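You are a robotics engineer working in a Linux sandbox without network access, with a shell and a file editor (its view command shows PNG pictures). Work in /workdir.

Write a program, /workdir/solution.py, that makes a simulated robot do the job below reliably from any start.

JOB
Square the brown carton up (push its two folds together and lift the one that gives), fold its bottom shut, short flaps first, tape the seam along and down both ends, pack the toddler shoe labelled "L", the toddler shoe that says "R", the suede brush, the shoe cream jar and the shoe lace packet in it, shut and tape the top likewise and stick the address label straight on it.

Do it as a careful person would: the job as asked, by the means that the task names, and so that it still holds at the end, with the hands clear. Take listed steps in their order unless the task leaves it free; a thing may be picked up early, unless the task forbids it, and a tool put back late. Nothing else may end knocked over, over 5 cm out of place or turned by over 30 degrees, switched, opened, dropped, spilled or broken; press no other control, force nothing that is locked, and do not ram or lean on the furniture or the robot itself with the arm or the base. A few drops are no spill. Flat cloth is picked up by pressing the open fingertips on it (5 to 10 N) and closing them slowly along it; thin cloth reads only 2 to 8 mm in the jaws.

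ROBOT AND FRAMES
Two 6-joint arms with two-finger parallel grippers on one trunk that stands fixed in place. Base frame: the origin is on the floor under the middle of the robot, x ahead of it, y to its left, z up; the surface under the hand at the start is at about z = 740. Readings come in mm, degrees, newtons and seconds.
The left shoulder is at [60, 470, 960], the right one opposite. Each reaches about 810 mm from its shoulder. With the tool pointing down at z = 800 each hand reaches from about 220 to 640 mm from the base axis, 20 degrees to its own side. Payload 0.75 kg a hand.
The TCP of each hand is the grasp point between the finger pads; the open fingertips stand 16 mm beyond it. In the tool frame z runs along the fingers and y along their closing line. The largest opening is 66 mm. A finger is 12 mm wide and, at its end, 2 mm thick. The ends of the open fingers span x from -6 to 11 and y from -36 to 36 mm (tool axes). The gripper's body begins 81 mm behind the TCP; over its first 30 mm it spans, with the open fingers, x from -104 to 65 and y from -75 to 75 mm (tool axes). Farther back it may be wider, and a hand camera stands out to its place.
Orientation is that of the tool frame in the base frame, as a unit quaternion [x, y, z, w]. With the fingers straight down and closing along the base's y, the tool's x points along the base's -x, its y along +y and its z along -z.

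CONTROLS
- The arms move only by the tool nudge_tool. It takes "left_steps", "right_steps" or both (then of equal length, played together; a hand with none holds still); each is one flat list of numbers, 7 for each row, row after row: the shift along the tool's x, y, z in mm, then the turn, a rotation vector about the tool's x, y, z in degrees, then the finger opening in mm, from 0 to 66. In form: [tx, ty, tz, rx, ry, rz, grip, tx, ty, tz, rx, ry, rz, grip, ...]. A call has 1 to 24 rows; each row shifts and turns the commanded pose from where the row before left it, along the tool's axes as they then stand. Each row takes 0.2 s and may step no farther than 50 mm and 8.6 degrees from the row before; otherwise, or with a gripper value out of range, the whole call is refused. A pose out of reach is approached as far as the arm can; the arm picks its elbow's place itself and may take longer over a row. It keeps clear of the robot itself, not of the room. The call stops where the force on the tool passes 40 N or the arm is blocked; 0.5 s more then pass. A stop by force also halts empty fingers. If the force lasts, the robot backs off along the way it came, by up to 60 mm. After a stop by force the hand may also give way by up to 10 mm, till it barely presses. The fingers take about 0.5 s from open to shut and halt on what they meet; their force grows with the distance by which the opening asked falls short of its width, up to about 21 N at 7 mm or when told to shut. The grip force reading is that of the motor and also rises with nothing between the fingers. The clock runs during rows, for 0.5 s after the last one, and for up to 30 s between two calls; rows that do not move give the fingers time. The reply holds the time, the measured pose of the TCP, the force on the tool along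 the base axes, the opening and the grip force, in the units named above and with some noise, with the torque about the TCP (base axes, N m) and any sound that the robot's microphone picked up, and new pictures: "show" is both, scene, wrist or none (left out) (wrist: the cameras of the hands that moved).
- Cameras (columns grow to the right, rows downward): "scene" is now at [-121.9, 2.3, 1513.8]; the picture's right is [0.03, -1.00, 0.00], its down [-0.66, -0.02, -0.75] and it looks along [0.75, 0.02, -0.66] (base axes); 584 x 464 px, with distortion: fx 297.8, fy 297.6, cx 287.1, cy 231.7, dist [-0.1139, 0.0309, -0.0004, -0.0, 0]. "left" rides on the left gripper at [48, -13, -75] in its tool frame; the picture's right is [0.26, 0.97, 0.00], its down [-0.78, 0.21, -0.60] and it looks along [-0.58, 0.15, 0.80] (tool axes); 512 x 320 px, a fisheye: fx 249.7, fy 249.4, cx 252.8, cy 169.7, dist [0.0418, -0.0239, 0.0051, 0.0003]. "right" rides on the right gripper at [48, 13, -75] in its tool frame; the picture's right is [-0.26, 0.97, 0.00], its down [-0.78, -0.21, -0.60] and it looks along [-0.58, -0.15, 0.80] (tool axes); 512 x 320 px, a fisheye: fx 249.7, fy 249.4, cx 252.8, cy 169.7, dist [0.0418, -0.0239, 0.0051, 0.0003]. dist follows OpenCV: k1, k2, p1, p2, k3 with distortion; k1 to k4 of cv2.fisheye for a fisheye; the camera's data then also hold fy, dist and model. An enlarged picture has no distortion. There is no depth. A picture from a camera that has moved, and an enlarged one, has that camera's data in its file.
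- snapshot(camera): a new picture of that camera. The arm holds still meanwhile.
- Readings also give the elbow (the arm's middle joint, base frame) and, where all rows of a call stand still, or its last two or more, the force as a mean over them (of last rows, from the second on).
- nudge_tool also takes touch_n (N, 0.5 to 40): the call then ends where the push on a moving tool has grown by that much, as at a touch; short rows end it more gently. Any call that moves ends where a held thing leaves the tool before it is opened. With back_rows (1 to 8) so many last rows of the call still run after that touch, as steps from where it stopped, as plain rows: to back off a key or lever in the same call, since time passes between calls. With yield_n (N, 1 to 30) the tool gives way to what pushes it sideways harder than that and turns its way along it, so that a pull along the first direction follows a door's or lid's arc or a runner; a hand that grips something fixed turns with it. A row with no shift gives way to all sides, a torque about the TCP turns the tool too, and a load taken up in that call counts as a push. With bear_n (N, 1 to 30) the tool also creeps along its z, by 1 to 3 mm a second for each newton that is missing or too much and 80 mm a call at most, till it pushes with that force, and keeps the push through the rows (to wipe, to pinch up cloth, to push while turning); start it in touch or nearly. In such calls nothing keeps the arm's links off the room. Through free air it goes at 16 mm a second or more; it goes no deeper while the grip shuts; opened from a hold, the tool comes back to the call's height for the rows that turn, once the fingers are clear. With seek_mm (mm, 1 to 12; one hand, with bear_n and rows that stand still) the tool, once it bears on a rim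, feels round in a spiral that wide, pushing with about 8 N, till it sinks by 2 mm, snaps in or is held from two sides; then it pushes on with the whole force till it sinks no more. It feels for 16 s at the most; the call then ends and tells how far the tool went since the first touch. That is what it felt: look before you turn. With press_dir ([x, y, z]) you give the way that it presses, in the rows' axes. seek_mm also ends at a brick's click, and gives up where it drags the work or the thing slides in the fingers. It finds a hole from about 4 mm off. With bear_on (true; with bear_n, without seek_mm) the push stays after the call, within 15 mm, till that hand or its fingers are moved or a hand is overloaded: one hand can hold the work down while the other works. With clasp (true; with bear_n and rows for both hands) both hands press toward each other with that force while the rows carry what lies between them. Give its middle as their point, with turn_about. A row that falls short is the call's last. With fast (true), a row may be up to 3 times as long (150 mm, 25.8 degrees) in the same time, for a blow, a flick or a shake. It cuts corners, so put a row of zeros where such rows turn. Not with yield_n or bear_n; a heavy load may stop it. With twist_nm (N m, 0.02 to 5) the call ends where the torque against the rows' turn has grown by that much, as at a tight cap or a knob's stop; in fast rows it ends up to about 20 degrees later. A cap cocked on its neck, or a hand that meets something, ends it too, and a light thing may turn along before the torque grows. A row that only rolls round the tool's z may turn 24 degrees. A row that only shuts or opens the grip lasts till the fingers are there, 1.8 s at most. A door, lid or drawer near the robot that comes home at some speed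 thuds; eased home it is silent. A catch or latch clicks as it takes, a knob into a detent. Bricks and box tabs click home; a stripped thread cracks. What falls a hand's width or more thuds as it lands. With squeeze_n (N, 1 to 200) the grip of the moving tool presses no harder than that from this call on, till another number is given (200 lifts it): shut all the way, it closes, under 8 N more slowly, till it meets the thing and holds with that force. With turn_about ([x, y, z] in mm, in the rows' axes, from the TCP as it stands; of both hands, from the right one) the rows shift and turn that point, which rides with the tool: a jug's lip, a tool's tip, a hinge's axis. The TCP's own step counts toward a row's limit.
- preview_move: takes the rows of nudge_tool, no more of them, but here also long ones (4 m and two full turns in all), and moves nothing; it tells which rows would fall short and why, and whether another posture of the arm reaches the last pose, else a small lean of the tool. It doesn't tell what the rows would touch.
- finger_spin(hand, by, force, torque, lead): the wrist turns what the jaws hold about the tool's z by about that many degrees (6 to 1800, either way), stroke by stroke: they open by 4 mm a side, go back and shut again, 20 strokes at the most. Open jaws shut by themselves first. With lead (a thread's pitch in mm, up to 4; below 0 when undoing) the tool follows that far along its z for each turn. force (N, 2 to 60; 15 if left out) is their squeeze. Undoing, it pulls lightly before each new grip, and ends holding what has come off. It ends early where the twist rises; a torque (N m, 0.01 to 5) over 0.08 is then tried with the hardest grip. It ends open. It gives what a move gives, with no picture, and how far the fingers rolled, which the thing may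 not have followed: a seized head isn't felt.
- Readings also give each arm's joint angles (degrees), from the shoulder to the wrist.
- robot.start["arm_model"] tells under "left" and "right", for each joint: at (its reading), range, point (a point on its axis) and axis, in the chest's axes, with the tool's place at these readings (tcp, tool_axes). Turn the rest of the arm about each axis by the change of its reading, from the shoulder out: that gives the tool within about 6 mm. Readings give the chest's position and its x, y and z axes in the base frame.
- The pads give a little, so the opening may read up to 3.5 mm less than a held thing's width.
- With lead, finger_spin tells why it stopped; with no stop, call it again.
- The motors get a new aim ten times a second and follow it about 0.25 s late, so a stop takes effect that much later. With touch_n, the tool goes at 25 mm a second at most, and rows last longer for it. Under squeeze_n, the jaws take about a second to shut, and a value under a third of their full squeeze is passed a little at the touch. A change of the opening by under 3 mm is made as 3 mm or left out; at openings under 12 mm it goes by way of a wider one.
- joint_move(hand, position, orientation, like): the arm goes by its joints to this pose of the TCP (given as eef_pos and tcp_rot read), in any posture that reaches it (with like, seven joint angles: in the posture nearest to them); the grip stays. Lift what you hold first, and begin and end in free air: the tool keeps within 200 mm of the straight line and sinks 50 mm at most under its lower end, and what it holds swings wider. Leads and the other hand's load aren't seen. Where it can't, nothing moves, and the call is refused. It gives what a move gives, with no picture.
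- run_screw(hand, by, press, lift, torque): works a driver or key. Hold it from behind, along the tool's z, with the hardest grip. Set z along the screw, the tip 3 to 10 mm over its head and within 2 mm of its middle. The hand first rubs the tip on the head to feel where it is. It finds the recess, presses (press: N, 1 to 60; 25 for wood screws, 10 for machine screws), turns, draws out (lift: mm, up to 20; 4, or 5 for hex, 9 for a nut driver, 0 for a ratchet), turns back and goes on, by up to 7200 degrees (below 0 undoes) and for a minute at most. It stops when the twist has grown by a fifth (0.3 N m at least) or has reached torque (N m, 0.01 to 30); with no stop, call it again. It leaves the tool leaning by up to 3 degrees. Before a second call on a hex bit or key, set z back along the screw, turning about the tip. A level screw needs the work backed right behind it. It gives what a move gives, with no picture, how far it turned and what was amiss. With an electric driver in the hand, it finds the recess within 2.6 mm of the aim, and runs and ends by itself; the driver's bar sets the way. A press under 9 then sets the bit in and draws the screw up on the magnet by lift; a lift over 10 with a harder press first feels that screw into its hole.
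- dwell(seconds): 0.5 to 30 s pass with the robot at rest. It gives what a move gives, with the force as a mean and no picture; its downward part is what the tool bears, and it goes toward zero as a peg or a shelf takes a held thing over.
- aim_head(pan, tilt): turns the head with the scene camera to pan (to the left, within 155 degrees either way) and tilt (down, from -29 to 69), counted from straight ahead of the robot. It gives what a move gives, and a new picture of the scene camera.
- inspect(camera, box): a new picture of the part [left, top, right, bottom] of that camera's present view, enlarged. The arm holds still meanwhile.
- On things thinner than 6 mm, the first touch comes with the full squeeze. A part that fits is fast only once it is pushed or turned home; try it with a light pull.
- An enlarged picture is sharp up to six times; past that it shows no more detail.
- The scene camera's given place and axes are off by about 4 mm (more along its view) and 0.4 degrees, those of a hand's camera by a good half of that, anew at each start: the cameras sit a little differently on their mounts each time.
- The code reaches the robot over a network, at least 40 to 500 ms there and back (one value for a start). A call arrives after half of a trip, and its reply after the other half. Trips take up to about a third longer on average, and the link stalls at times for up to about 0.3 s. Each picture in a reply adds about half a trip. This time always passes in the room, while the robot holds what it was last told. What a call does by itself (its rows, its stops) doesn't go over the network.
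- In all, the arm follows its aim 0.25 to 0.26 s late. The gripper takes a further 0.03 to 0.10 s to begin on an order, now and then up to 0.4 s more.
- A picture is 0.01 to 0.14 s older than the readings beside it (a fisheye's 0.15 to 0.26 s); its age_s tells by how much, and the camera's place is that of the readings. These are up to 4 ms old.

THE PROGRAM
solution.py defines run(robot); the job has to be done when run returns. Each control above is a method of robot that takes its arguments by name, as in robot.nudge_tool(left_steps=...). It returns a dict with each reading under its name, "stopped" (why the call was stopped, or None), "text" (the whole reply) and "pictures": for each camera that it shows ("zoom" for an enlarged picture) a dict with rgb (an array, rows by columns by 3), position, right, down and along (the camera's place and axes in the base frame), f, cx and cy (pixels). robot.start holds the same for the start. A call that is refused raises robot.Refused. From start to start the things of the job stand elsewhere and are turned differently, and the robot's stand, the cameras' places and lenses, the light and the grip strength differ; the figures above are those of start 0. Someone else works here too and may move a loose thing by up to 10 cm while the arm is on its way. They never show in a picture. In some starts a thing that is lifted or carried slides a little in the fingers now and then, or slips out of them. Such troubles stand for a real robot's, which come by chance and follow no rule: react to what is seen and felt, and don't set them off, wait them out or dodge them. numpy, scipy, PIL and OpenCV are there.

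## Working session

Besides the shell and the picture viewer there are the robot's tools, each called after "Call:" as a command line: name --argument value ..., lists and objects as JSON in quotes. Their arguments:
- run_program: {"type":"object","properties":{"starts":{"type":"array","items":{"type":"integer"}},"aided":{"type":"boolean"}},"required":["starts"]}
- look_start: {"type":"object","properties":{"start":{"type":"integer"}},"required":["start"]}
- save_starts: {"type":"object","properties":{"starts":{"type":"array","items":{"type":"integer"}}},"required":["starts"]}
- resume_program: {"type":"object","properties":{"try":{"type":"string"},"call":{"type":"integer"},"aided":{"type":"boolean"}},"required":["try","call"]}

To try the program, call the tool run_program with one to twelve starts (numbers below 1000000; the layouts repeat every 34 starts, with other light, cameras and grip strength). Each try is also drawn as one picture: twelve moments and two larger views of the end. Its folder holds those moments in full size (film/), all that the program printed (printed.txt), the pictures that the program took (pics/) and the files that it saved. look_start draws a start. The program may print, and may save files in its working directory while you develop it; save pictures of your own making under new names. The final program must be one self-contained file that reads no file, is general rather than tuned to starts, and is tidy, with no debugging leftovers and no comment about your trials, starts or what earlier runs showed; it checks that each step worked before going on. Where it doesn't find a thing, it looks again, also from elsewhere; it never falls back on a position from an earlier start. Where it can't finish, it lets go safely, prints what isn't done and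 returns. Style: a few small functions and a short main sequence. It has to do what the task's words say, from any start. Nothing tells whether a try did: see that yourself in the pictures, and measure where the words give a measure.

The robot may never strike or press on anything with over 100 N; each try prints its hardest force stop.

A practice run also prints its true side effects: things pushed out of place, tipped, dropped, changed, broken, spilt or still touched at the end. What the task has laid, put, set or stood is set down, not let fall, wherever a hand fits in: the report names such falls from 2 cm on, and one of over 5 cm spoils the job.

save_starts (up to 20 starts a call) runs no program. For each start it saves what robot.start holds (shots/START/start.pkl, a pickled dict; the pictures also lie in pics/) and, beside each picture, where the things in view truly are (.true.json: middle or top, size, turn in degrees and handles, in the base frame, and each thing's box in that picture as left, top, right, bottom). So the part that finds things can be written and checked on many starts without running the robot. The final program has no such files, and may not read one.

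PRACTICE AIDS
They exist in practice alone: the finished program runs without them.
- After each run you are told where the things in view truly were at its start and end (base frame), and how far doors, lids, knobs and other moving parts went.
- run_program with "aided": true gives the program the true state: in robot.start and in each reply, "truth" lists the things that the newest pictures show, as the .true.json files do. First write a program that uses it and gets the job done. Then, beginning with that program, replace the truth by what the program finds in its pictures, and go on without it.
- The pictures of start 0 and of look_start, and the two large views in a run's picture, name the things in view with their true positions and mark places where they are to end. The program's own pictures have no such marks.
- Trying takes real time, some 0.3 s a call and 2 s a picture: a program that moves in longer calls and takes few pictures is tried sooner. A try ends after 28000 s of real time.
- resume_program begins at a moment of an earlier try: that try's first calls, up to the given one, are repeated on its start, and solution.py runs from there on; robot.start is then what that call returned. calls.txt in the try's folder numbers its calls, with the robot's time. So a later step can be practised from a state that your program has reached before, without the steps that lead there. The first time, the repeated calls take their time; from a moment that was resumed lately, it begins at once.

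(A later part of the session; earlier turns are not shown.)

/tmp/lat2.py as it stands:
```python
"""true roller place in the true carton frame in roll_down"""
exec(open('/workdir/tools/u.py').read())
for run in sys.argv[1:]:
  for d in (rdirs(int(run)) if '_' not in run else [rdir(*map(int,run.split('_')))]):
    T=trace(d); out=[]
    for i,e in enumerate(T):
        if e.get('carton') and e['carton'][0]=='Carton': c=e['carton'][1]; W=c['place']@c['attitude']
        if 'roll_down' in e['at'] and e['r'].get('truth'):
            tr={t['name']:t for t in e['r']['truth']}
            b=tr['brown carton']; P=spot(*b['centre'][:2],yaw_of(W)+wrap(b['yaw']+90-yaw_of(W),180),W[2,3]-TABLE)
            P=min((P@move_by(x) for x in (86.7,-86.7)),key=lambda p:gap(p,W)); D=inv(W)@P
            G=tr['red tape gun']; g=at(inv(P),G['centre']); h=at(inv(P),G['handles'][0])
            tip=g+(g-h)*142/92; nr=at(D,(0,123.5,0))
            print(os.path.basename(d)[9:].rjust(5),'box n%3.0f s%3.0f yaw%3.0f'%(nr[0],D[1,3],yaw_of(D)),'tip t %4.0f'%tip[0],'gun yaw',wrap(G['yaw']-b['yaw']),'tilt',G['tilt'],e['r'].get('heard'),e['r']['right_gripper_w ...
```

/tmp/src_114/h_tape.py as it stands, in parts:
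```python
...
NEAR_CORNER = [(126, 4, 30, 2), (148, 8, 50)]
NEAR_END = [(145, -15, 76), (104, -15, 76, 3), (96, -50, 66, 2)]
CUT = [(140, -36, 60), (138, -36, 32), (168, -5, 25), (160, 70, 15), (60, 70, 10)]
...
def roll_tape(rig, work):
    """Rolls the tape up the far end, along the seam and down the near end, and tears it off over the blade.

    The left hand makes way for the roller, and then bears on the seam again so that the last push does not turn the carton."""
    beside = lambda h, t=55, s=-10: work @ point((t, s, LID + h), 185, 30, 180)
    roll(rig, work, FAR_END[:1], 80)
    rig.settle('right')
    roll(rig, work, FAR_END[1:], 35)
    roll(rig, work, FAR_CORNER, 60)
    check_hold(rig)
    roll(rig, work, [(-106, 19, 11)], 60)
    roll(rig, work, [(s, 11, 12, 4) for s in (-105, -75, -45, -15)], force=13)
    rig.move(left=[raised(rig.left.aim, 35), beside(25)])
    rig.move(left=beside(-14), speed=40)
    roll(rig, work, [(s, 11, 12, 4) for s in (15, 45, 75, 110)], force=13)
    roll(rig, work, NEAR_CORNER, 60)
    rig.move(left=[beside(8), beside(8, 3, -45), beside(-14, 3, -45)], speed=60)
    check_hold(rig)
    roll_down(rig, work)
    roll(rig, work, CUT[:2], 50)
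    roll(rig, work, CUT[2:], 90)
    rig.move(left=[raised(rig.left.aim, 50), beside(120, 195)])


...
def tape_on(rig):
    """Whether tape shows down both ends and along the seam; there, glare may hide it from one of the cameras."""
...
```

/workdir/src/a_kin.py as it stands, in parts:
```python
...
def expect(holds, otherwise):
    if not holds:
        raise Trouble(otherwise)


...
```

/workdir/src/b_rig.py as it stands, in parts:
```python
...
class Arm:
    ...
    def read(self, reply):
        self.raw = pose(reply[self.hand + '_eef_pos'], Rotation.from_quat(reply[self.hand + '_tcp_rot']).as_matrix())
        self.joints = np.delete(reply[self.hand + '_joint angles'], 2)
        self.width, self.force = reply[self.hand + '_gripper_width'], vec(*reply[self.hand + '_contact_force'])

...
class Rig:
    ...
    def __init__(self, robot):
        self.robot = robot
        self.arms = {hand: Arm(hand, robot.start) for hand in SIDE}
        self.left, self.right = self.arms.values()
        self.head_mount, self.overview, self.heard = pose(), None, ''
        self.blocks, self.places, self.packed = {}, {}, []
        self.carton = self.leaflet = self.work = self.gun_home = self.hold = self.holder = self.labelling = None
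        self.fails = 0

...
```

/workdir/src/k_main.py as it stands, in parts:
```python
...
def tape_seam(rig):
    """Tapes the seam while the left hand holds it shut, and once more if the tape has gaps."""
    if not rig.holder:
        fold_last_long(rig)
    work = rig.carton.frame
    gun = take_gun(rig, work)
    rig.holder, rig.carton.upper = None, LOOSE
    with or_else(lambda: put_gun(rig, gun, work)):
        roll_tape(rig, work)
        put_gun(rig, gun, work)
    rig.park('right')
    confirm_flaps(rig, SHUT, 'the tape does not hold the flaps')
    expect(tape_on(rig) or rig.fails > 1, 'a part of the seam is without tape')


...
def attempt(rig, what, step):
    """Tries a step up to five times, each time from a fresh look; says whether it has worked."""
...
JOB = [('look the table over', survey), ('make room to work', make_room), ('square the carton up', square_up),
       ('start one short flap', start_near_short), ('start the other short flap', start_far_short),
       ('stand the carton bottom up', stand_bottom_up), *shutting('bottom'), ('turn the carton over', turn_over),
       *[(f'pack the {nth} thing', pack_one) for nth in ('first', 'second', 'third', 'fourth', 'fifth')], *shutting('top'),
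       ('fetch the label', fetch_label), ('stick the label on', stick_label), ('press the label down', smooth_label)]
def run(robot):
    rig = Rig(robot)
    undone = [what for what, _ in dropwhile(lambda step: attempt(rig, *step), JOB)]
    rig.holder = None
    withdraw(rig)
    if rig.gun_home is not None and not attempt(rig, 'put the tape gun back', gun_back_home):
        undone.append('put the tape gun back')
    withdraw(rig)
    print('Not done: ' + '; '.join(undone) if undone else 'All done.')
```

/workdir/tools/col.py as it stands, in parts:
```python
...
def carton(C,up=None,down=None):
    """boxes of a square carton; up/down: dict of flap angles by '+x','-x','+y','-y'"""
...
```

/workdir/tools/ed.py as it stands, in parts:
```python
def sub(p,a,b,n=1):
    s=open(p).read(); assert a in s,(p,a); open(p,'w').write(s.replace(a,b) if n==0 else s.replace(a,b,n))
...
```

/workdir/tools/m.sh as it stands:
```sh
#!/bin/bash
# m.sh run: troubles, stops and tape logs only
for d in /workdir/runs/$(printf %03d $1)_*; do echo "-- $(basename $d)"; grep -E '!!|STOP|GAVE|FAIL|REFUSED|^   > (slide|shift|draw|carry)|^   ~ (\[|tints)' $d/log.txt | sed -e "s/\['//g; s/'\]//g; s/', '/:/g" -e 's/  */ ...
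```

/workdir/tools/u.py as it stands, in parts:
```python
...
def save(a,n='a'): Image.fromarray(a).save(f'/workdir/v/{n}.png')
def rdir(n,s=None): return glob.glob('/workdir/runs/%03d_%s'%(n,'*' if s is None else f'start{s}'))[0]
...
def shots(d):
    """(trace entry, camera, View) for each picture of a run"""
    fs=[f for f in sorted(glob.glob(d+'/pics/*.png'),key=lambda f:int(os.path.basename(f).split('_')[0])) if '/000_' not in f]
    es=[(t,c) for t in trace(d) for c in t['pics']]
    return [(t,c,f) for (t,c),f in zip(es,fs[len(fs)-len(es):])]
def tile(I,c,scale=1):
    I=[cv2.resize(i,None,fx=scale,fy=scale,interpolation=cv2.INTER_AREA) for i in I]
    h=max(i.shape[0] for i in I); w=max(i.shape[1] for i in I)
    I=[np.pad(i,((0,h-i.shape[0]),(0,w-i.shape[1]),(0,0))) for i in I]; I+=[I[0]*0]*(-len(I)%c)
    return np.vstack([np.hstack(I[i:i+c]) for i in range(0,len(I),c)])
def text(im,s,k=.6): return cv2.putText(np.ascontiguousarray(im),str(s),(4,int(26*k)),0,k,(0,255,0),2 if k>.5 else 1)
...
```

View /workdir/v/a.png

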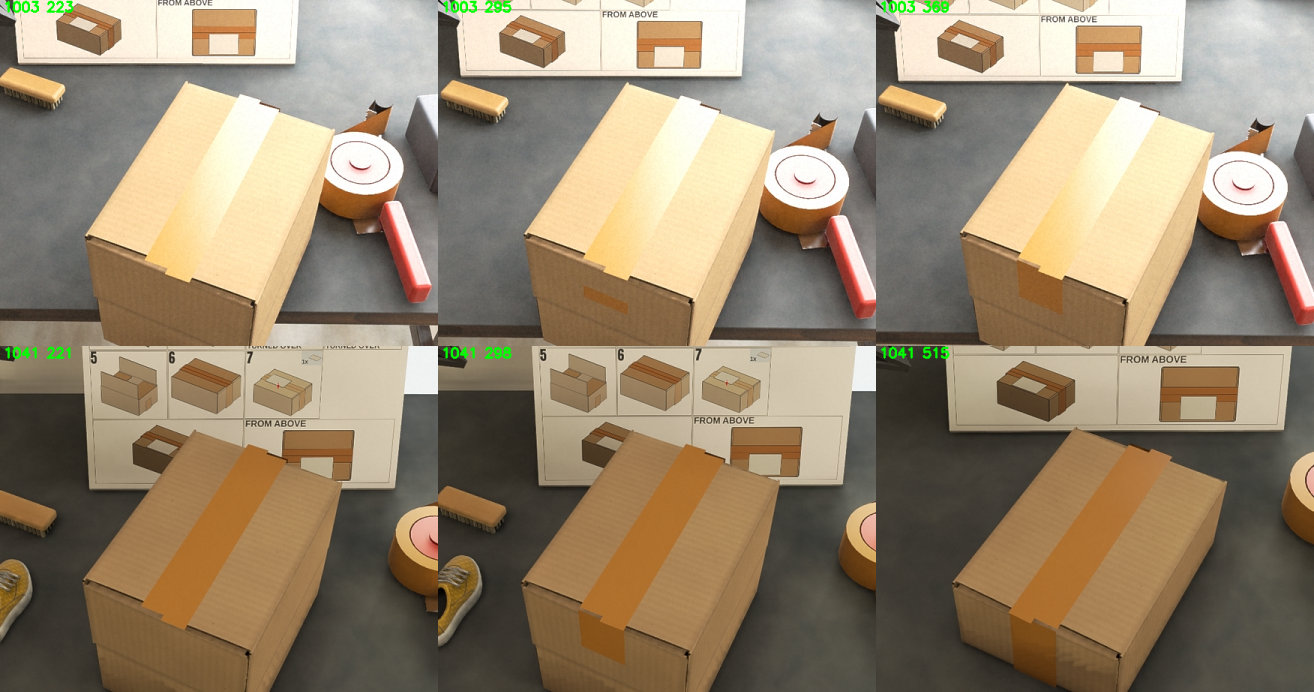

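```bash
cd /workdir/src && cat > /tmp/e4.py <<'E'
exec(open('/workdir/tools/ed.py').read())
sub('h_tape.py',"NEAR_END = [(145, -15, 76), (104, -15, 76, 3), (96, -50, 66, 2)]","NEAR_END = [(145, -15, 76), (104, -15, 76), (96, -50, 66)]")
sub('h_tape.py',"beside(-14, 3, -45)]","beside(-14 if rig.packed else -21, 3, -45)]")
sub('h_tape.py',"and then bears on the seam again so that the last push does not turn the carton.","and then bears on the seam again so that the carton resists the last push.")
sub('k_main.py',"""    expect(tape_on(rig) or rig.fails > 1, 'a part of the seam is without tape')
""","""    if not tape_on(rig):
        expect(rig.fails > 2, 'a part of the seam is without tape')
        rig.flaws.append(f'tape the {"top" if rig.packed else "bottom"} without a gap')
""")
sub('k_main.py',"and once more if the tape has gaps","and again if the tape has gaps")
sub('k_main.py',"dropwhile(lambda step: attempt(rig, *step), JOB)]","dropwhile(lambda step: attempt(rig, *step), JOB)] + rig.flaws")
sub('b_rig.py',"self.blocks, self.places, self.packed = {}, {}, []","self.blocks, self.places, self.packed, self.flaws = {}, {}, [], []")
E
python3 /tmp/e4.py; cd ..; grep -n "heard" src/*.py; python3 tools/mk.py u.py,n7.py; cp -r src /tmp/src_117
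```

```text
src/b_rig.py:129:        self.head_mount, self.overview, self.heard = pose(), None, ''
src/b_rig.py:151:        self.heard += str(reply.get('heard') or '')
```

Call:
run_program --starts '[1039,1036,1043,1045,1046,1047,1048]' --aided true

```text
start 1039: the program ran to its end; ended at 1032 s after 534 calls; force stops 0; side effects: none; picture: runs/117_start1039/film.png
truly, at the start (base frame, mm): brown carton middle [430.0, -10.0, 742.0], turned -100.0 degrees; toddler shoe middle [366.0, 306.0, 762.0], turned -3.0 degrees; brown carton inside top [386.0, -3.0, 828.0], turned -100.0 degrees; toddler shoe middle [350.0, 192.0, 762.0], turned -10.0 degrees; suede brush middle [627.0, 211.0, 754.0], turned -73.0 degrees; shoe cream jar middle [625.0, 339.0, 759.0], turned 15.0 degrees; shoe lace packet middle [547.0, 274.0, 751.0], turned -93.0 degrees; address label middle [414.0, -578.0, 815.0], turned -99.0 degrees; brown carton back bottom flap middle [308.0, -161.0, 752.0], turned to 0.0 degrees (shut 90.0, open 0.0); brown carton front bottom flap middle [338.0, 6.0, 742.0], turned to 0.0 degrees (shut 90.0, open 0.0); brown carton left bottom flap middle [348.0, 40.0, 749.0], turned to 0.0 degrees (shut 90.0, open 0.0); brown carton back wall middle [400.0, -178.0, 752.0], turned to 178.0 degrees (shut 90.0, open 0.0); brown carton left wall middle [436.0, 24.0, 749.0], turned to 2.0 degrees (shut 90.0, open 0.0); brown carton back top flap middle [493.0, -194.0, 752.0], turned to 0.0 degrees (shut 90.0, open 0.0); brown carton left top flap middle [525.0, 9.0, 749.0], turned to 0.0 degrees (shut 90.0, open 0.0); brown carton front top flap middle [522.0, -27.0, 742.0], turned to 0.0 degrees (shut 90.0, open 0.0)
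truly, at the end (base frame, mm): brown carton middle [348.0, -119.0, 792.0], turned 146.0 degrees; suede brush middle [342.0, -2.0, 761.0], turned 146.0 degrees; shoe cream jar middle [324.0, -69.0, 766.0], turned -154.0 degrees; address label middle [387.0, -69.0, 845.0], turned -34.0 degrees; label feeder middle [440.0, -583.0, 777.0], turned -99.0 degrees; red tape gun middle [432.0, -378.0, 769.0], turned 11.0 degrees; fan grille middle [448.0, 708.0, 752.0], turned -90.0 degrees; timer knob middle [533.0, 658.0, 750.0], turned -140.0 degrees
truly, parts that move: brown carton back bottom flap turns from 90 (shut) to 0 (open) degrees: 0 at the start, -2.5 to 90.3 on the way, 90 at the end; brown carton front bottom flap turns from 90 (shut) to 0 (open) degrees: 0 at the start, -2.1 to 90.3 on the way, 90 at the end; brown carton left bottom flap turns from 90 (shut) to 0 (open) degrees: 0 at the start, 0 to 118.7 on the way, 89.7 at the end; brown carton back wall turns from 90 (shut) to 0 (open) degrees: 178 at the start, 87.5 to 178 on the way, 92.3 at the end; brown carton left wall turns from 90 (shut) to 0 (open) degrees: 2 at the start, 2 to 92.5 on the way, 87.7 at the end; brown carton back top flap turns from 90 (shut) to 0 (open) degrees: 0 at the start, 0 to 90.3 on the way, 90.2 at the end; brown carton left top flap turns from 90 (shut) to 0 (open) degrees: 0 at the start, 0 to 119.2 on the way, 90 at the end; brown carton front top flap turns from 90 (shut) to 0 (open) degrees: 0 at the start, -1.5 to 90.4 on the way, 90.2 at the end

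start 1036: the program ran to its end; ended at 866 s after 488 calls; force stops 0; side effects: none; picture: runs/117_start1036/film.png
truly, at the start (base frame, mm): brown carton middle [389.0, 17.0, 742.0], turned -92.0 degrees; toddler shoe middle [383.0, 346.0, 762.0], turned -18.0 degrees; brown carton inside top [344.0, 18.0, 828.0], turned -92.0 degrees; toddler shoe middle [383.0, 211.0, 762.0], turned 157.0 degrees; suede brush middle [559.0, 191.0, 754.0], turned -103.0 degrees; shoe cream jar middle [645.0, 308.0, 759.0], turned -124.0 degrees; shoe lace packet middle [527.0, 397.0, 751.0], turned 84.0 degrees; address label middle [558.0, -517.0, 815.0], turned -120.0 degrees; brown carton back bottom flap middle [288.0, -150.0, 752.0], turned to 0.0 degrees (shut 90.0, open 0.0); brown carton front bottom flap middle [295.0, 20.0, 742.0], turned to 0.0 degrees (shut 90.0, open 0.0); brown carton back wall middle [382.0, -153.0, 752.0], turned to 178.0 degrees (shut 90.0, open 0.0); brown carton left bottom flap middle [300.0, 55.0, 749.0], turned to 0.0 degrees (shut 90.0, open 0.0); brown carton left wall middle [390.0, 52.0, 749.0], turned to 2.0 degrees (shut 90.0, open 0.0); brown carton back top flap middle [476.0, -157.0, 752.0], turned to 0.0 degrees (shut 90.0, open 0.0); brown carton front top flap middle [483.0, 13.0, 742.0], turned to 0.0 degrees (shut 90.0, open 0.0); brown carton left top flap middle [480.0, 48.0, 749.0], turned to 0.0 degrees (shut 90.0, open 0.0)
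truly, at the end (base frame, mm): brown carton middle [368.0, -103.0, 792.0], turned 151.0 degrees; suede brush middle [322.0, -46.0, 761.0], turned 148.0 degrees; shoe lace packet middle [344.0, 0.0, 758.0], turned -29.0 degrees; address label middle [391.0, -64.0, 845.0], turned -118.0 degrees; red tape gun middle [489.0, -345.0, 769.0], turned 5.0 degrees; label feeder middle [580.0, -530.0, 777.0], turned -120.0 degrees; fan grille middle [448.0, 758.0, 752.0], turned -90.0 degrees
truly, parts that move: brown carton back bottom flap turns from 90 (shut) to 0 (open) degrees: 0 at the start, -2.5 to 90.3 on the way, 90 at the end; brown carton front bottom flap turns from 90 (shut) to 0 (open) degrees: 0 at the start, -1.9 to 90.3 on the way, 90 at the end; brown carton back wall turns from 90 (shut) to 0 (open) degrees: 178 at the start, 83.5 to 178 on the way, 92.3 at the end; brown carton left bottom flap turns from 90 (shut) to 0 (open) degrees: 0 at the start, 0 to 119.2 on the way, 89.7 at the end; brown carton left wall turns from 90 (shut) to 0 (open) degrees: 2 at the start, 2 to 96.5 on the way, 87.7 at the end; brown carton back top flap turns from 90 (shut) to 0 (open) degrees: 0 at the start, 0 to 90.3 on the way, 90.2 at the end; brown carton front top flap turns from 90 (shut) to 0 (open) degrees: 0 at the start, -2.6 to 90.3 on the way, 90.2 at the end; brown carton left top flap turns from 90 (shut) to 0 (open) degrees: 0 at the start, 0 to 120.5 on the way, 89.9 at the end

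start 1043: the program ran to its end; ended at 897 s after 486 calls; force stops 0; side effects: none; picture: runs/117_start1043/film.png
truly, at the start (base frame, mm): brown carton middle [441.0, 100.0, 742.0], turned -90.0 degrees; toddler shoe middle [371.0, 385.0, 762.0], turned 0.0 degrees; brown carton inside top [396.0, 100.0, 828.0], turned -90.0 degrees; toddler shoe middle [371.0, 295.0, 762.0], turned 0.0 degrees; suede brush middle [659.0, 282.0, 754.0], turned -126.0 degrees; shoe cream jar middle [436.0, 478.0, 759.0], turned -21.0 degrees; shoe lace packet middle [559.0, 353.0, 751.0], turned 167.0 degrees; address label middle [511.0, -450.0, 815.0], turned -90.0 degrees; brown carton back bottom flap middle [347.0, -70.0, 752.0], turned to 0.0 degrees (shut 90.0, open 0.0); brown carton back wall middle [441.0, -70.0, 752.0], turned to 178.0 degrees (shut 90.0, open 0.0); brown carton front bottom flap middle [347.0, 100.0, 742.0], turned to 0.0 degrees (shut 90.0, open 0.0); brown carton left bottom flap middle [351.0, 135.0, 749.0], turned to 0.0 degrees (shut 90.0, open 0.0); brown carton left wall middle [441.0, 135.0, 749.0], turned to 2.0 degrees (shut 90.0, open 0.0); brown carton back top flap middle [535.0, -70.0, 752.0], turned to 0.0 degrees (shut 90.0, open 0.0); brown carton left top flap middle [531.0, 135.0, 749.0], turned to 0.0 degrees (shut 90.0, open 0.0); brown carton front top flap middle [535.0, 100.0, 742.0], turned to 0.0 degrees (shut 90.0, open 0.0)
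truly, at the end (base frame, mm): brown carton middle [367.0, -107.0, 792.0], turned 151.0 degrees; suede brush middle [351.0, 11.0, 761.0], turned 152.0 degrees; shoe cream jar middle [338.0, -59.0, 766.0], turned -42.0 degrees; address label middle [391.0, -70.0, 845.0], turned -118.0 degrees; label feeder middle [537.0, -450.0, 777.0], turned -90.0 degrees; red tape gun middle [458.0, -300.0, 769.0], turned 4.0 degrees
truly, parts that move: brown carton back bottom flap turns from 90 (shut) to 0 (open) degrees: 0 at the start, -2.6 to 90.3 on the way, 90 at the end; brown carton back wall turns from 90 (shut) to 0 (open) degrees: 178 at the start, 88.6 to 178 on the way, 92.3 at the end; brown carton front bottom flap turns from 90 (shut) to 0 (open) degrees: 0 at the start, -1.8 to 90.3 on the way, 90 at the end; brown carton left bottom flap turns from 90 (shut) to 0 (open) degrees: 0 at the start, 0 to 114.9 on the way, 89.7 at the end; brown carton left wall turns from 90 (shut) to 0 (open) degrees: 2 at the start, 2 to 91.4 on the way, 87.7 at the end; brown carton back top flap turns from 90 (shut) to 0 (open) degrees: 0 at the start, 0 to 90.3 on the way, 90.1 at the end; brown carton left top flap turns from 90 (shut) to 0 (open) degrees: 0 at the start, 0 to 121.2 on the way, 89.9 at the end; brown carton front top flap turns from 90 (shut) to 0 (open) degrees: 0 at the start, -1.3 to 90.4 on the way, 90.2 at the end

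start 1045: the program ran to its end; ended at 929 s after 522 calls; force stops 0; side effects: none; picture: runs/117_start1045/film.png
truly, at the start (base frame, mm): brown carton middle [422.0, 32.0, 742.0], turned -79.0 degrees; toddler shoe middle [367.0, 342.0, 762.0], turned 8.0 degrees; brown carton inside top [379.0, 24.0, 828.0], turned -79.0 degrees; toddler shoe middle [395.0, 237.0, 762.0], turned -166.0 degrees; suede brush middle [477.0, 441.0, 754.0], turned 47.0 degrees; shoe cream jar middle [713.0, 240.0, 759.0], turned 134.0 degrees; shoe lace packet middle [612.0, 304.0, 751.0], turned 35.0 degrees; address label middle [426.0, -526.0, 815.0], turned -96.0 degrees; brown carton back bottom flap middle [362.0, -152.0, 752.0], turned to 0.0 degrees (shut 90.0, open 0.0); brown carton front bottom flap middle [330.0, 14.0, 742.0], turned to 0.0 degrees (shut 90.0, open 0.0); brown carton left bottom flap middle [327.0, 50.0, 749.0], turned to 0.0 degrees (shut 90.0, open 0.0); brown carton back wall middle [454.0, -135.0, 752.0], turned to 178.0 degrees (shut 90.0, open 0.0); brown carton left wall middle [416.0, 67.0, 749.0], turned to 2.0 degrees (shut 90.0, open 0.0); brown carton back top flap middle [546.0, -117.0, 752.0], turned to 0.0 degrees (shut 90.0, open 0.0); brown carton front top flap middle [515.0, 50.0, 742.0], turned to 0.0 degrees (shut 90.0, open 0.0); brown carton left top flap middle [504.0, 83.0, 749.0], turned to 0.0 degrees (shut 90.0, open 0.0)
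truly, at the end (base frame, mm): brown carton middle [357.0, -107.0, 792.0], turned 150.0 degrees; suede brush middle [310.0, -46.0, 761.0], turned -35.0 degrees; shoe cream jar middle [359.0, -9.0, 766.0], turned -43.0 degrees; address label middle [393.0, -51.0, 845.0], turned -30.0 degrees; label feeder middle [452.0, -528.0, 777.0], turned -96.0 degrees; red tape gun middle [510.0, -366.0, 769.0], turned -2.0 degrees
truly, parts that move: brown carton back bottom flap turns from 90 (shut) to 0 (open) degrees: 0 at the start, -2.5 to 90.3 on the way, 90 at the end; brown carton front bottom flap turns from 90 (shut) to 0 (open) degrees: 0 at the start, -2 to 90.3 on the way, 90 at the end; brown carton left bottom flap turns from 90 (shut) to 0 (open) degrees: 0 at the start, 0 to 121.5 on the way, 89.7 at the end; brown carton back wall turns from 90 (shut) to 0 (open) degrees: 178 at the start, 88.6 to 178 on the way, 92.3 at the end; brown carton left wall turns from 90 (shut) to 0 (open) degrees: 2 at the start, 2 to 91.4 on the way, 87.7 at the end; brown carton back top flap turns from 90 (shut) to 0 (open) degrees: 0 at the start, 0 to 90.3 on the way, 90.2 at the end; brown carton front top flap turns from 90 (shut) to 0 (open) degrees: 0 at the start, -2.3 to 90.4 on the way, 90.2 at the end; brown carton left top flap turns from 90 (shut) to 0 (open) degrees: 0 at the start, 0 to 117.2 on the way, 90 at the end

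start 1046: the program ran to its end; ended at 952 s after 502 calls; force stops 0; side effects: none; picture: runs/117_start1046/film.png
truly, at the start (base frame, mm): brown carton middle [372.0, 187.0, 742.0], turned -74.0 degrees; toddler shoe middle [338.0, 497.0, 762.0], turned 13.0 degrees; brown carton inside top [329.0, 174.0, 828.0], turned -74.0 degrees; toddler shoe middle [432.0, 395.0, 762.0], turned 12.0 degrees; suede brush middle [608.0, 415.0, 754.0], turned -145.0 degrees; shoe cream jar middle [506.0, 504.0, 759.0], turned 15.0 degrees; shoe lace packet middle [624.0, 562.0, 751.0], turned -92.0 degrees; address label middle [547.0, -385.0, 815.0], turned -77.0 degrees; brown carton back bottom flap middle [328.0, -3.0, 752.0], turned to 0.0 degrees (shut 90.0, open 0.0); brown carton front bottom flap middle [282.0, 161.0, 742.0], turned to 0.0 degrees (shut 90.0, open 0.0); brown carton back wall middle [419.0, 23.0, 752.0], turned to 178.0 degrees (shut 90.0, open 0.0); brown carton left bottom flap middle [276.0, 196.0, 749.0], turned to 0.0 degrees (shut 90.0, open 0.0); brown carton left wall middle [362.0, 220.0, 749.0], turned to 2.0 degrees (shut 90.0, open 0.0); brown carton back top flap middle [509.0, 49.0, 752.0], turned to 0.0 degrees (shut 90.0, open 0.0); brown carton front top flap middle [462.0, 212.0, 742.0], turned to 0.0 degrees (shut 90.0, open 0.0); brown carton left top flap middle [449.0, 245.0, 749.0], turned to 0.0 degrees (shut 90.0, open 0.0)
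truly, at the end (base frame, mm): brown carton middle [350.0, -80.0, 792.0], turned 150.0 degrees; suede brush middle [300.0, -25.0, 761.0], turned -29.0 degrees; shoe lace packet middle [325.0, 22.0, 758.0], turned -30.0 degrees; address label middle [402.0, -56.0, 845.0], turned -119.0 degrees; label feeder middle [573.0, -379.0, 777.0], turned -77.0 degrees
truly, parts that move: brown carton back bottom flap turns from 90 (shut) to 0 (open) degrees: 0 at the start, -2.5 to 90.3 on the way, 90 at the end; brown carton front bottom flap turns from 90 (shut) to 0 (open) degrees: 0 at the start, -1.9 to 90.3 on the way, 90 at the end; brown carton back wall turns from 90 (shut) to 0 (open) degrees: 178 at the start, 87.9 to 178 on the way, 92.3 at the end; brown carton left bottom flap turns from 90 (shut) to 0 (open) degrees: 0 at the start, 0 to 120.5 on the way, 89.7 at the end; brown carton left wall turns from 90 (shut) to 0 (open) degrees: 2 at the start, 2 to 92.1 on the way, 87.7 at the end; brown carton back top flap turns from 90 (shut) to 0 (open) degrees: 0 at the start, 0 to 90.3 on the way, 90.2 at the end; brown carton front top flap turns from 90 (shut) to 0 (open) degrees: 0 at the start, -3.6 to 90.3 on the way, 90.3 at the end; brown carton left top flap turns from 90 (shut) to 0 (open) degrees: 0 at the start, 0 to 121.7 on the way, 90 at the end

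start 1047: the program ran to its end; ended at 865 s after 472 calls; force stops 0; side effects: none; picture: runs/117_start1047/film.png
truly, at the start (base frame, mm): brown carton middle [290.0, 147.0, 742.0], turned -79.0 degrees; toddler shoe middle [334.0, 442.0, 762.0], turned 8.0 degrees; brown carton inside top [246.0, 138.0, 828.0], turned -79.0 degrees; toddler shoe middle [390.0, 352.0, 762.0], turned 10.0 degrees; suede brush middle [433.0, 541.0, 754.0], turned -50.0 degrees; shoe cream jar middle [568.0, 262.0, 759.0], turned 17.0 degrees; shoe lace packet middle [618.0, 420.0, 751.0], turned 128.0 degrees; address label middle [556.0, -433.0, 815.0], turned -81.0 degrees; brown carton back wall middle [323.0, -20.0, 752.0], turned to 178.0 degrees (shut 90.0, open 0.0); brown carton back bottom flap middle [231.0, -38.0, 752.0], turned to 0.0 degrees (shut 90.0, open 0.0); brown carton back top flap middle [415.0, -1.0, 752.0], turned to 0.0 degrees (shut 90.0, open 0.0); brown carton front bottom flap middle [198.0, 129.0, 742.0], turned to 0.0 degrees (shut 90.0, open 0.0); brown carton left wall middle [283.0, 181.0, 749.0], turned to 2.0 degrees (shut 90.0, open 0.0); brown carton left bottom flap middle [195.0, 164.0, 749.0], turned to 0.0 degrees (shut 90.0, open 0.0); brown carton front top flap middle [382.0, 165.0, 742.0], turned to 0.0 degrees (shut 90.0, open 0.0); brown carton left top flap middle [371.0, 199.0, 749.0], turned to 0.0 degrees (shut 90.0, open 0.0)
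truly, at the end (base frame, mm): brown carton middle [357.0, -82.0, 792.0], turned 152.0 degrees; suede brush middle [306.0, -25.0, 761.0], turned 148.0 degrees; shoe lace packet middle [332.0, 19.0, 758.0], turned -28.0 degrees; address label middle [408.0, -59.0, 845.0], turned -118.0 degrees; label feeder middle [582.0, -429.0, 777.0], turned -81.0 degrees; red tape gun middle [419.0, -237.0, 769.0], turned 16.0 degrees; middle side bar middle [570.0, -628.0, 760.0], turned -90.0 degrees
truly, parts that move: brown carton back wall turns from 90 (shut) to 0 (open) degrees: 178 at the start, 85.7 to 178 on the way, 92.3 at the end; brown carton back bottom flap turns from 90 (shut) to 0 (open) degrees: 0 at the start, -2.5 to 90.3 on the way, 90 at the end; brown carton back top flap turns from 90 (shut) to 0 (open) degrees: 0 at the start, 0 to 90.3 on the way, 90.2 at the end; brown carton front bottom flap turns from 90 (shut) to 0 (open) degrees: 0 at the start, -1.7 to 90.3 on the way, 90 at the end; brown carton left wall turns from 90 (shut) to 0 (open) degrees: 2 at the start, 2 to 94.3 on the way, 87.7 at the end; brown carton left bottom flap turns from 90 (shut) to 0 (open) degrees: 0 at the start, 0 to 116 on the way, 89.7 at the end; brown carton front top flap turns from 90 (shut) to 0 (open) degrees: 0 at the start, -2.7 to 90.3 on the way, 90.2 at the end; brown carton left top flap turns from 90 (shut) to 0 (open) degrees: 0 at the start, 0 to 124.2 on the way, 89.9 at the end

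start 1048: the program ran to its end; ended at 1520 s after 771 calls; force stops 0; side effects: none; picture: runs/117_start1048/film.png
truly, at the start (base frame, mm): brown carton middle [471.0, 221.0, 742.0], turned -98.0 degrees; toddler shoe middle [440.0, 502.0, 762.0], turned -11.0 degrees; brown carton inside top [427.0, 227.0, 828.0], turned -98.0 degrees; toddler shoe middle [339.0, 399.0, 762.0], turned 8.0 degrees; suede brush middle [439.0, 605.0, 754.0], turned 167.0 degrees; shoe cream jar middle [322.0, 572.0, 759.0], turned -20.0 degrees; shoe lace packet middle [555.0, 435.0, 751.0], turned 75.0 degrees; address label middle [524.0, -363.0, 815.0], turned -122.0 degrees; brown carton back bottom flap middle [355.0, 66.0, 752.0], turned to 0.0 degrees (shut 90.0, open 0.0); brown carton back wall middle [448.0, 53.0, 752.0], turned to 178.0 degrees (shut 90.0, open 0.0); brown carton back top flap middle [541.0, 40.0, 752.0], turned to 0.0 degrees (shut 90.0, open 0.0); brown carton left bottom flap middle [387.0, 268.0, 749.0], turned to 0.0 degrees (shut 90.0, open 0.0); red tape gun middle [474.0, -173.0, 769.0], turned -8.0 degrees; brown carton front bottom flap middle [378.0, 234.0, 742.0], turned to 0.0 degrees (shut 90.0, open 0.0); brown carton left wall middle [476.0, 256.0, 749.0], turned to 2.0 degrees (shut 90.0, open 0.0); brown carton front top flap middle [564.0, 208.0, 742.0], turned to 0.0 degrees (shut 90.0, open 0.0)
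truly, at the end (base frame, mm): brown carton middle [365.0, -106.0, 792.0], turned 148.0 degrees; shoe lace packet middle [345.0, -1.0, 758.0], turned -32.0 degrees; address label middle [524.0, -363.0, 815.0], turned -122.0 degrees; label feeder middle [546.0, -377.0, 777.0], turned -122.0 degrees
truly, parts that move: brown carton back bottom flap turns from 90 (shut) to 0 (open) degrees: 0 at the start, -2.4 to 90.3 on the way, 90 at the end; brown carton back wall turns from 90 (shut) to 0 (open) degrees: 178 at the start, 84.2 to 178 on the way, 92.3 at the end; brown carton back top flap turns from 90 (shut) to 0 (open) degrees: 0 at the start, 0 to 90.3 on the way, 90.3 at the end; brown carton left bottom flap turns from 90 (shut) to 0 (open) degrees: 0 at the start, 0 to 122 on the way, 89.7 at the end; brown carton front bottom flap turns from 90 (shut) to 0 (open) degrees: 0 at the start, -2.5 to 90.3 on the way, 90 at the end; brown carton left wall turns from 90 (shut) to 0 (open) degrees: 2 at the start, 2 to 95.8 on the way, 87.7 at the end; brown carton front top flap turns from 90 (shut) to 0 (open) degrees: 0 at the start, -2.2 to 90.4 on the way, 90.2 at the end; brown carton left top flap turns from 90 (shut) to 0 (open) degrees: 0 at the start, 0 to 118.5 on the way, 90 at the end
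```

```bash
cd /workdir; bash tools/m.sh 117 | sed -E 's/; T ([0-9-]+ ){12}[0-9-]+//g' | cut -c1-300; python3 /tmp/nt.py 117 | cut -c1-130;  python3 /tmp/lat2.py 117 | awk 'NR%3==2' | cut -c1-60
```

```text
-- 117_start1036
 ~ [3 -32 -3 -1] | [1 -22 -2 -1]
 !! tape the bottom: the tape gun has slid toward the fingertips
 ~ [0 -2 -1 0] | | rr(24) | | [4 -1 -3 2] | | rrr | rrr | | [2 0 -5 0] | | r | r | | S | [4 0 -3 0]
 T 47 43; T 55 60;carry;
 ~ [1 -1 -1 0] | | rr(24) | | [4 0 -1 2] | | rrr | rrr | | [4 0 -1 0] | | r | r | | S | [4 1 -2 0]
 T 53 50; T 76 75;
-- 117_start1039
 !! square the carton up: the folds do not give
slide_flat (429 -27 -7) (400 -17 0);shift_gun (432 -388 8) (447 -347 -8);
 ~ [0 0 0 1] | | rr(26) | | [6 0 0 1] | | rrr | rrrr | | [4 1 0 0] | | r(25) | (25) | (24) | S | [13 3 7 0]
 T 48 45; T 45 44;carry;draw_in brush;
 ~ [0 0 0 0] | | r(25) | | [5 0 0 1] | | rrr | rrr | | [5 1 0 0] | | r | r | | S | [6 2 4 0]
 T 65 58; T 53 57;shift_gun (447 -342 -7) (432 -382 12);
-- 117_start1043
 ~ [1 -1 0 0] | | rr(26) | | [5 1 0 1] | | rrr | rrr | | [6 0 -1 0] | | r(24) | (24) | (24) | S | [8 1 5 0]
 T 48 41; T 66 70;carry;
 !! pack the second thing: the other shoe is not where it was
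draw_in brush;
 ~ [1 0 0 1] | | r(26) | | [5 1 0 1] | | rrr | rrr | | [6 1 0 0] | | r | rSr | (23) | S | [8 2 5 0]
 T 62 61; T 73 75;
-- 117_start1045
 !! square the carton up: the folds do not give
 REFUSED joint_move it found no way there; nothing moved
 ~ [0 -1 -1 1] | | rr(25) | | [4 0 -2 1] | | rrr | rrr | | [3 1 -2 0] | | r(24) | r(24) | | S | [4 1 0 0]
 T 49 46; T 55 56;carry;draw_in jar;
 ~ [-1 -16 -5 0] | [-1 -15 -4 0]
 !! tape the top: the tape gun has slid toward the fingertips
 ~ [0 -2 -1 0] | | rr(25) | r | [3 0 -3 1] | | rrr | rrr | | [2 0 -3 0] | | r | rSr | | S | [2 0 -1 0]
 T 66 62; T 59 64;
-- 117_start1046
shift_gun (460 -154 6) (460 -204 6);slide_flat (373 188 16) (430 168 0);
 ~ [2 -2 -2 0] | | rr(25) | | [6 -2 -5 1] | | rrr | rrr | | [4 0 -3 0] | | r(23) | r(24) | | S | [4 0 0 0]
 T 45 43; T 49 56;carry;shift_gun (462 -203 6) (502 -199 6);
 ~ [1 -4 -3 0] | | rr(24) | | [4 -3 -5 1] | | rr | rrr | | [3 -1 -4 0] | | r | rSr(23) | | S | [3 0 1 0]
 T 63 56; T 70 66;shift_gun (501 -199 6) (472 -176 6);
-- 117_start1047
slide_flat (288 145 11) (385 135 0);
 ~ [3 -2 0 1] | | rr(26) | | [7 0 -1 2] | | rrr | rrr | | [7 0 -1 0] | | r(23) | r(24) | (24) | S | [7 1 4 0]
 T 46 42; T 59 57;carry;
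 ~ [5 -1 1 1] | | rr(25) | | [10 0 1 2] | | rrr | rrr | | [9 0 1 0] | | r | rSr | | S | [10 0 6 0]
 T 54 53; T 63 64;
-- 117_start1048
shift_gun (474 -172 -7) (474 -212 -7);slide_flat (471 221 -8) (445 161 -5);
 ~ [2 -1 -2 0] | | r(26) | | [7 0 -2 0] | | rrr | rrr | | [5 3 -1 0] | | r(24) | (24) | (24) | S | [7 2 3 0]
 T 56 53; T 11 13;
 !! tape the bottom: a part of the seam is without tape
 ~ [3 -2 -2 0] | | r(26) | | [8 -1 -6 0] | | rrr | rrr | | [6 2 -5 0] | | r(24) | (24) | (24) | S | [7 2 0 0]
 T 54 52; T 9 13;
 !! tape the bottom: a part of the seam is without tape
 ~ [4 -3 -3 0] | | r(26) | | [9 -1 -8 0] | | rrr | rrr | | [7 1 -6 0] | | r(24) | r(24) | (24) | S | [9 1 -2 0]
 T 53 52; T 2 13;
 !! tape the bottom: a part of the seam is without tape
 ~ [3 -1 -2 0] | | rr(26) | | [8 0 -5 0] | | rrr | rrr | | [7 2 -4 0] | | r(24) | (24) | r(24) | S
 T 54 52; T 6 13;carry;
 ~ [3 -2 -2 0] | | r(25) | r | [7 0 -5 0] | | rr | rrr | | [5 2 -3 0] | | r | r(23) | (23) | S | [7 1 0 0]
 T 63 56; T 11 13;
 !! tape the top: a part of the seam is without tape
shift_gun (466 -217 -5) (498 -236 3);
 ~ [2 -2 -2 0] | | rr(25) | | [7 0 -3 0] | | rrr | rrr | | [5 1 -2 0] | | r | r(23) | (23) | S | [7 1 2 0]
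 T 75 68; T 11 13;
 !! tape the top: a part of the seam is without tape
carry;
 !! tape the top: a place is out of reach of the left arm
carry;
 !! tape the top: a place is out of reach of the left arm
carry;
 !! tape the top: a place is out of reach of the left arm
GAVE UP tape2
 1036 B  47 43 F33 t -1 s 116 h -17 a 75 w21.8 dq 1.11 ri | t  0 s 111 h -50 a 65 w21.8 dq 1.25 ri | 370 -13 61
 1036 T  53 50 F32 t  1 s 113 h -14 a 76 w21.8 dq 0.74 ri | t  1 s 108 h -50 a 65 w21.8 dq 1.05 ri | 386 -12 62
 1039 B  48 45 F22 t -0 s 115 h -18 a 74 w24.8 dq 0.93 ri | t -0 s 115 h -18 a 74 w24.8 dq 0.93    | 381 -23 61
 1039 T  65 58 F23 t -2 s 112 h -14 a 75 w21.8 dq 0.74 ri | t -0 s 105 h -48 a 66 w22.6 dq 0.91 ri | 378 -36 57
 1043 B  48 41 F22 t -1 s 117 h -17 a 75 w24.0 dq 1.15 ri | t  1 s 116 h -19 a 74 w24.0 dq 1.10    | 373 -10 61
 1043 T  62 61 F22 t  0 s 115 h -13 a 75 w22.0 dq 0.97 ri | t  1 s 107 h -44 a 66 w22.8 dq 0.88 ri | 390 -19 61
 1045 B  49 46 F31 t  0 s 120 h -18 a 75 w23.6 dq 1.37 ri | t  1 s 117 h -28 a 72 w23.8 dq 1.30 ri | 367 -18 60
 1045 T  66 62 F32 t  1 s 114 h -16 a 76 w21.8 dq 0.88 ri | t  1 s 109 h -50 a 65 w22.1 dq 1.01 ri | 383 -20 61
 1046 B  45 43 F31 t -1 s 119 h -18 a 75 w23.3 dq 1.23 ri | t  2 s 116 h -29 a 71 w23.5 dq 1.31 ri | 361 1 61
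 1046 T  63 56 F31 t  0 s 123 h -13 a 75 w22.3 dq 1.61 ri | t  1 s 115 h -40 a 67 w23.2 dq 1.34 ri | 387 -1 61
 1047 B  46 42 F24 t -0 s 119 h -14 a 75 w23.3 dq 1.23 ri | t  1 s 115 h -28 a 71 w23.7 dq 1.19 ri | 365 3 61
 1047 T  54 53 F24 t -1 s 113 h -14 a 75 w21.8 dq 0.93 ri | t  1 s 108 h -46 a 65 w22.6 dq 1.06 ri | 379 5 62
 1048 B  56 53 F22 t -1 s 115 h -15 a 75 w24.2 dq 0.98 ri | t -0 s 114 h -16 a 75 w24.2 dq 1.06    | 377 -24 62
 1048 B  54 52 F23 t -0 s 117 h -16 a 75 w24.2 dq 1.15 ri | t  1 s 116 h -17 a 75 w24.2 dq 1.14    | 380 -19 64
 1048 B  53 52 F22 t  1 s 117 h -16 a 75 w24.0 dq 1.18 ri | t  2 s 116 h -20 a 74 w24.2 dq 1.07 ri | 379 -16 64
 1048 B  54 52 F23 t -1 s 116 h -15 a 75 w24.2 dq 1.21 ri | t  1 s 115 h -17 a 74 w24.2 dq 1.11    | 379 -17 65
 1048 T  63 56 F23 t -1 s 113 h -14 a 75 w22.7 dq 0.82 ri | t  0 s 109 h -36 a 69 w23.1 dq 0.86 ri | 385 -17 60
 1048 T  75 68 F23 t -1 s 115 h -14 a 75 w22.2 dq 0.92 ri | t  2 s 107 h -41 a 67 w23.1 dq 0.79 ri | 395 -23 58
 1036 box n -1 s-16 yaw  1 tip t    5 gun yaw 1.0 tilt 90 ri
 1036 box n  2 s-22 yaw -1 tip t   -2 gun yaw -179.0 tilt 90
 1039 box n  1 s -1 yaw -0 tip t  -16 gun yaw -3.0 tilt 94 r
 1039 box n  2 s-21 yaw -1 tip t   -0 gun yaw -178.0 tilt 90
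 1043 box n  2 s  1 yaw -0 tip t  -15 gun yaw -2.0 tilt 93 r
 1043 box n  1 s-21 yaw -0 tip t    1 gun yaw -178.0 tilt 91
 1045 box n -0 s  2 yaw -0 tip t  -12 gun yaw -1.0 tilt 92 r
 1045 box n -0 s-22 yaw -1 tip t    1 gun yaw -178.0 tilt 90
 1046 box n -3 s  2 yaw  0 tip t  -10 gun yaw -1.0 tilt 92 r
 1046 box n -1 s -6 yaw  0 tip t   -3 gun yaw -178.0 tilt 91
 1047 box n  3 s  1 yaw -0 tip t  -17 gun yaw -2.0 tilt 92 r
 1047 box n  2 s-19 yaw -0 tip t   -3 gun yaw -179.0 tilt 90
 1048 box n  0 s -1 yaw  2 tip t  -14 gun yaw -4.0 tilt 92 r
 1048 box n -0 s  1 yaw -0 tip t  -15 gun yaw -2.0 tilt 92 r
 1048 box n -1 s  0 yaw -0 tip t  -10 gun yaw -2.0 tilt 92 r
 1048 box n -0 s  1 yaw -1 tip t  -16 gun yaw -2.0 tilt 92 r
 1048 box n  0 s-20 yaw -1 tip t   -2 gun yaw -179.0 tilt 90
 1048 box n  0 s-19 yaw -0 tip t    2 gun yaw -178.0 tilt 90
```

```bash
cd /workdir && python3 - <<'E'
exec(open('/workdir/tools/u.py').read())
I=[]
for s,k in ((1048,(0,3,4)),(1047,(0,)),(1039,(0,1))):
    d=rdir(117,s); S=[(t,c,f) for t,c,f in shots(d) if t.get('tag')=='tape_on' and c=='right']
    for i in k:
        t,c,f=S[i]; I.append(text(np.array(Image.open(f).convert('RGB')),'%d %d'%(s,t['n'])))
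save(tile(I,3,.9))
E
grep -n -A30 '== shut2' runs/117_start1048/log.txt | grep -v tints | cut -c1-150 | tail -22; tail -22 runs/117_start1048/log.txt | cut -c1-150
```

```text
161-   n ['look_closely'] gun (469 -216 -5) moved 1 err 
162-   ~ [3 -2 -2 0] |  | r(25) | r | [7 0 -5 0] |  | rr | rrr |  | [5 2 -3 0] |  | r | r(23) | (23) | S | [7 1 0 0]
163-   f ['confirm_flaps', 'confirm'] a 0.65 (394 -22 58) moved 10 err [ 1.4 -0.  -0.4] [47 85 47 85] sh 1.7
164-   f ['confirm_flaps', 'confirm'] a 0.82 (395 -22 58) moved 11 err [ 1.8 -0.8 -0.3] [90 90 90 90] sh 1.9
169-  !! Trouble while trying to tape the top: a part of the seam is without tape
170-   f ['_run_code', 'look_at_carton'] a 0.85 (394 -22 58) moved 0 err [ 1.7 -0.5 -0.3] [90 90 90 90] sh 1.9
171-   f ['fold_left_long', 'unmoved'] a 0.89 (395 -22 58) moved 0 err [ 1.8 -1.  -0.4] [90 90 90 90] sh 2.0
172-   f ['confirm_flaps', 'confirm'] a 0.83 (395 -22 58) moved 0 err [ 0.6 -0.8  0. ] [90 90 90 90] sh 2.2
173-   f ['confirm_flaps', 'confirm'] a 0.83 (395 -22 58) moved 0 err [ 0.6 -0.8  0. ] [90 90 90 90] sh 2.2
174-   n ['look_closely'] gun (466 -217 -5) moved 3 err [1.2 0.3 0.3]
175-   > shift_gun (466 -217 -5) (498 -236 3)
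176-   ~ 
177-  !n ['shift_gun'] gun (498 -236 3) moved 37 err [ 1.6 -1.2  0.3]
178-   n ['look_closely'] gun (498 -233 4) moved 2 err [1.7 1.  0.9]
179-   ~ [2 -2 -2 0] |  | rr(25) |  | [7 0 -3 0] |  | rrr | rrr |  | [5 1 -2 0] |  | r | r(23) | (23) | S | [7 1 2 0]
180-  !f ['confirm_flaps', 'confirm'] a 0.68 (409 -31 57) moved 17 err [-0.2 -2.  -1. ] [47 85 47 85] sh 2.3
181-  !f ['confirm_flaps', 'confirm'] a 0.82 (409 -31 57) moved 17 err [ 0.4 -1.4 -0.8] [90 90 90 90] sh 2.0
186-  !! Trouble while trying to tape the top: a part of the seam is without tape
187-   f ['_run_code', 'look_at_carton'] a 0.83 (409 -31 57) moved 0 err [ 0.3 -1.5 -0.8] [90 90 90 90] sh 2.1
188-   > carry
189-   f ['carry', 'unmoved'] a 0.84 (409 -31 57) moved 0 err [ 0.6 -1.2 -0.6] [90 90 90 90] sh 1.9
190-  !! Trouble while trying to tape the top: a place is out of reach of the left arm
   ~ [2 -2 -2 0] |  | rr(25) |  | [7 0 -3 0] |  | rrr | rrr |  | [5 1 -2 0] |  | r | r(23) | (23) | S | [7 1 2 0]
  !f ['confirm_flaps', 'confirm'] a 0.68 (409 -31 57) moved 17 err [-0.2 -2.  -1. ] [47 85 47 85] sh 2.3
  !f ['confirm_flaps', 'confirm'] a 0.82 (409 -31 57) moved 17 err [ 0.4 -1.4 -0.8] [90 90 90 90] sh 2.0
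   ~ tints 75 68
   ~ tints 11 13
   ~ tints 41 37 27 19 12 5 2 8 13 15 18 22 22
   ~ tints 29 37 39 41 45 46 51 56 61 63 62 57 54
  !! Trouble while trying to tape the top: a part of the seam is without tape
   f ['_run_code', 'look_at_carton'] a 0.83 (409 -31 57) moved 0 err [ 0.3 -1.5 -0.8] [90 90 90 90] sh 2.1
   > carry
   f ['carry', 'unmoved'] a 0.84 (409 -31 57) moved 0 err [ 0.6 -1.2 -0.6] [90 90 90 90] sh 1.9
  !! Trouble while trying to tape the top: a place is out of reach of the left arm
   f ['_run_code', 'look_at_carton'] a 0.83 (409 -31 57) moved 0 err [ 0.4 -1.4 -0.8] [90 90 90 90] sh 2.0
   > carry
   f ['carry', 'unmoved'] a 0.83 (409 -31 57) moved 0 err [ 0.5 -1.5 -0.8] [90 90 90 90] sh 2.1
  !! Trouble while trying to tape the top: a place is out of reach of the left arm
   f ['_run_code', 'look_at_carton'] a 0.83 (409 -31 57) moved 0 err [ 0.3 -1.5 -0.7] [90 90 90 90] sh 2.1
   > carry
   f ['carry', 'unmoved'] a 0.83 (409 -31 57) moved 0 err [ 0.4 -1.5 -0.8] [90 90 90 90] sh 2.1
  !! Trouble while trying to tape the top: a place is out of reach of the left arm
GAVE UP tape2
== end call 771 t 1520.3 real 1896 cpu 77
```

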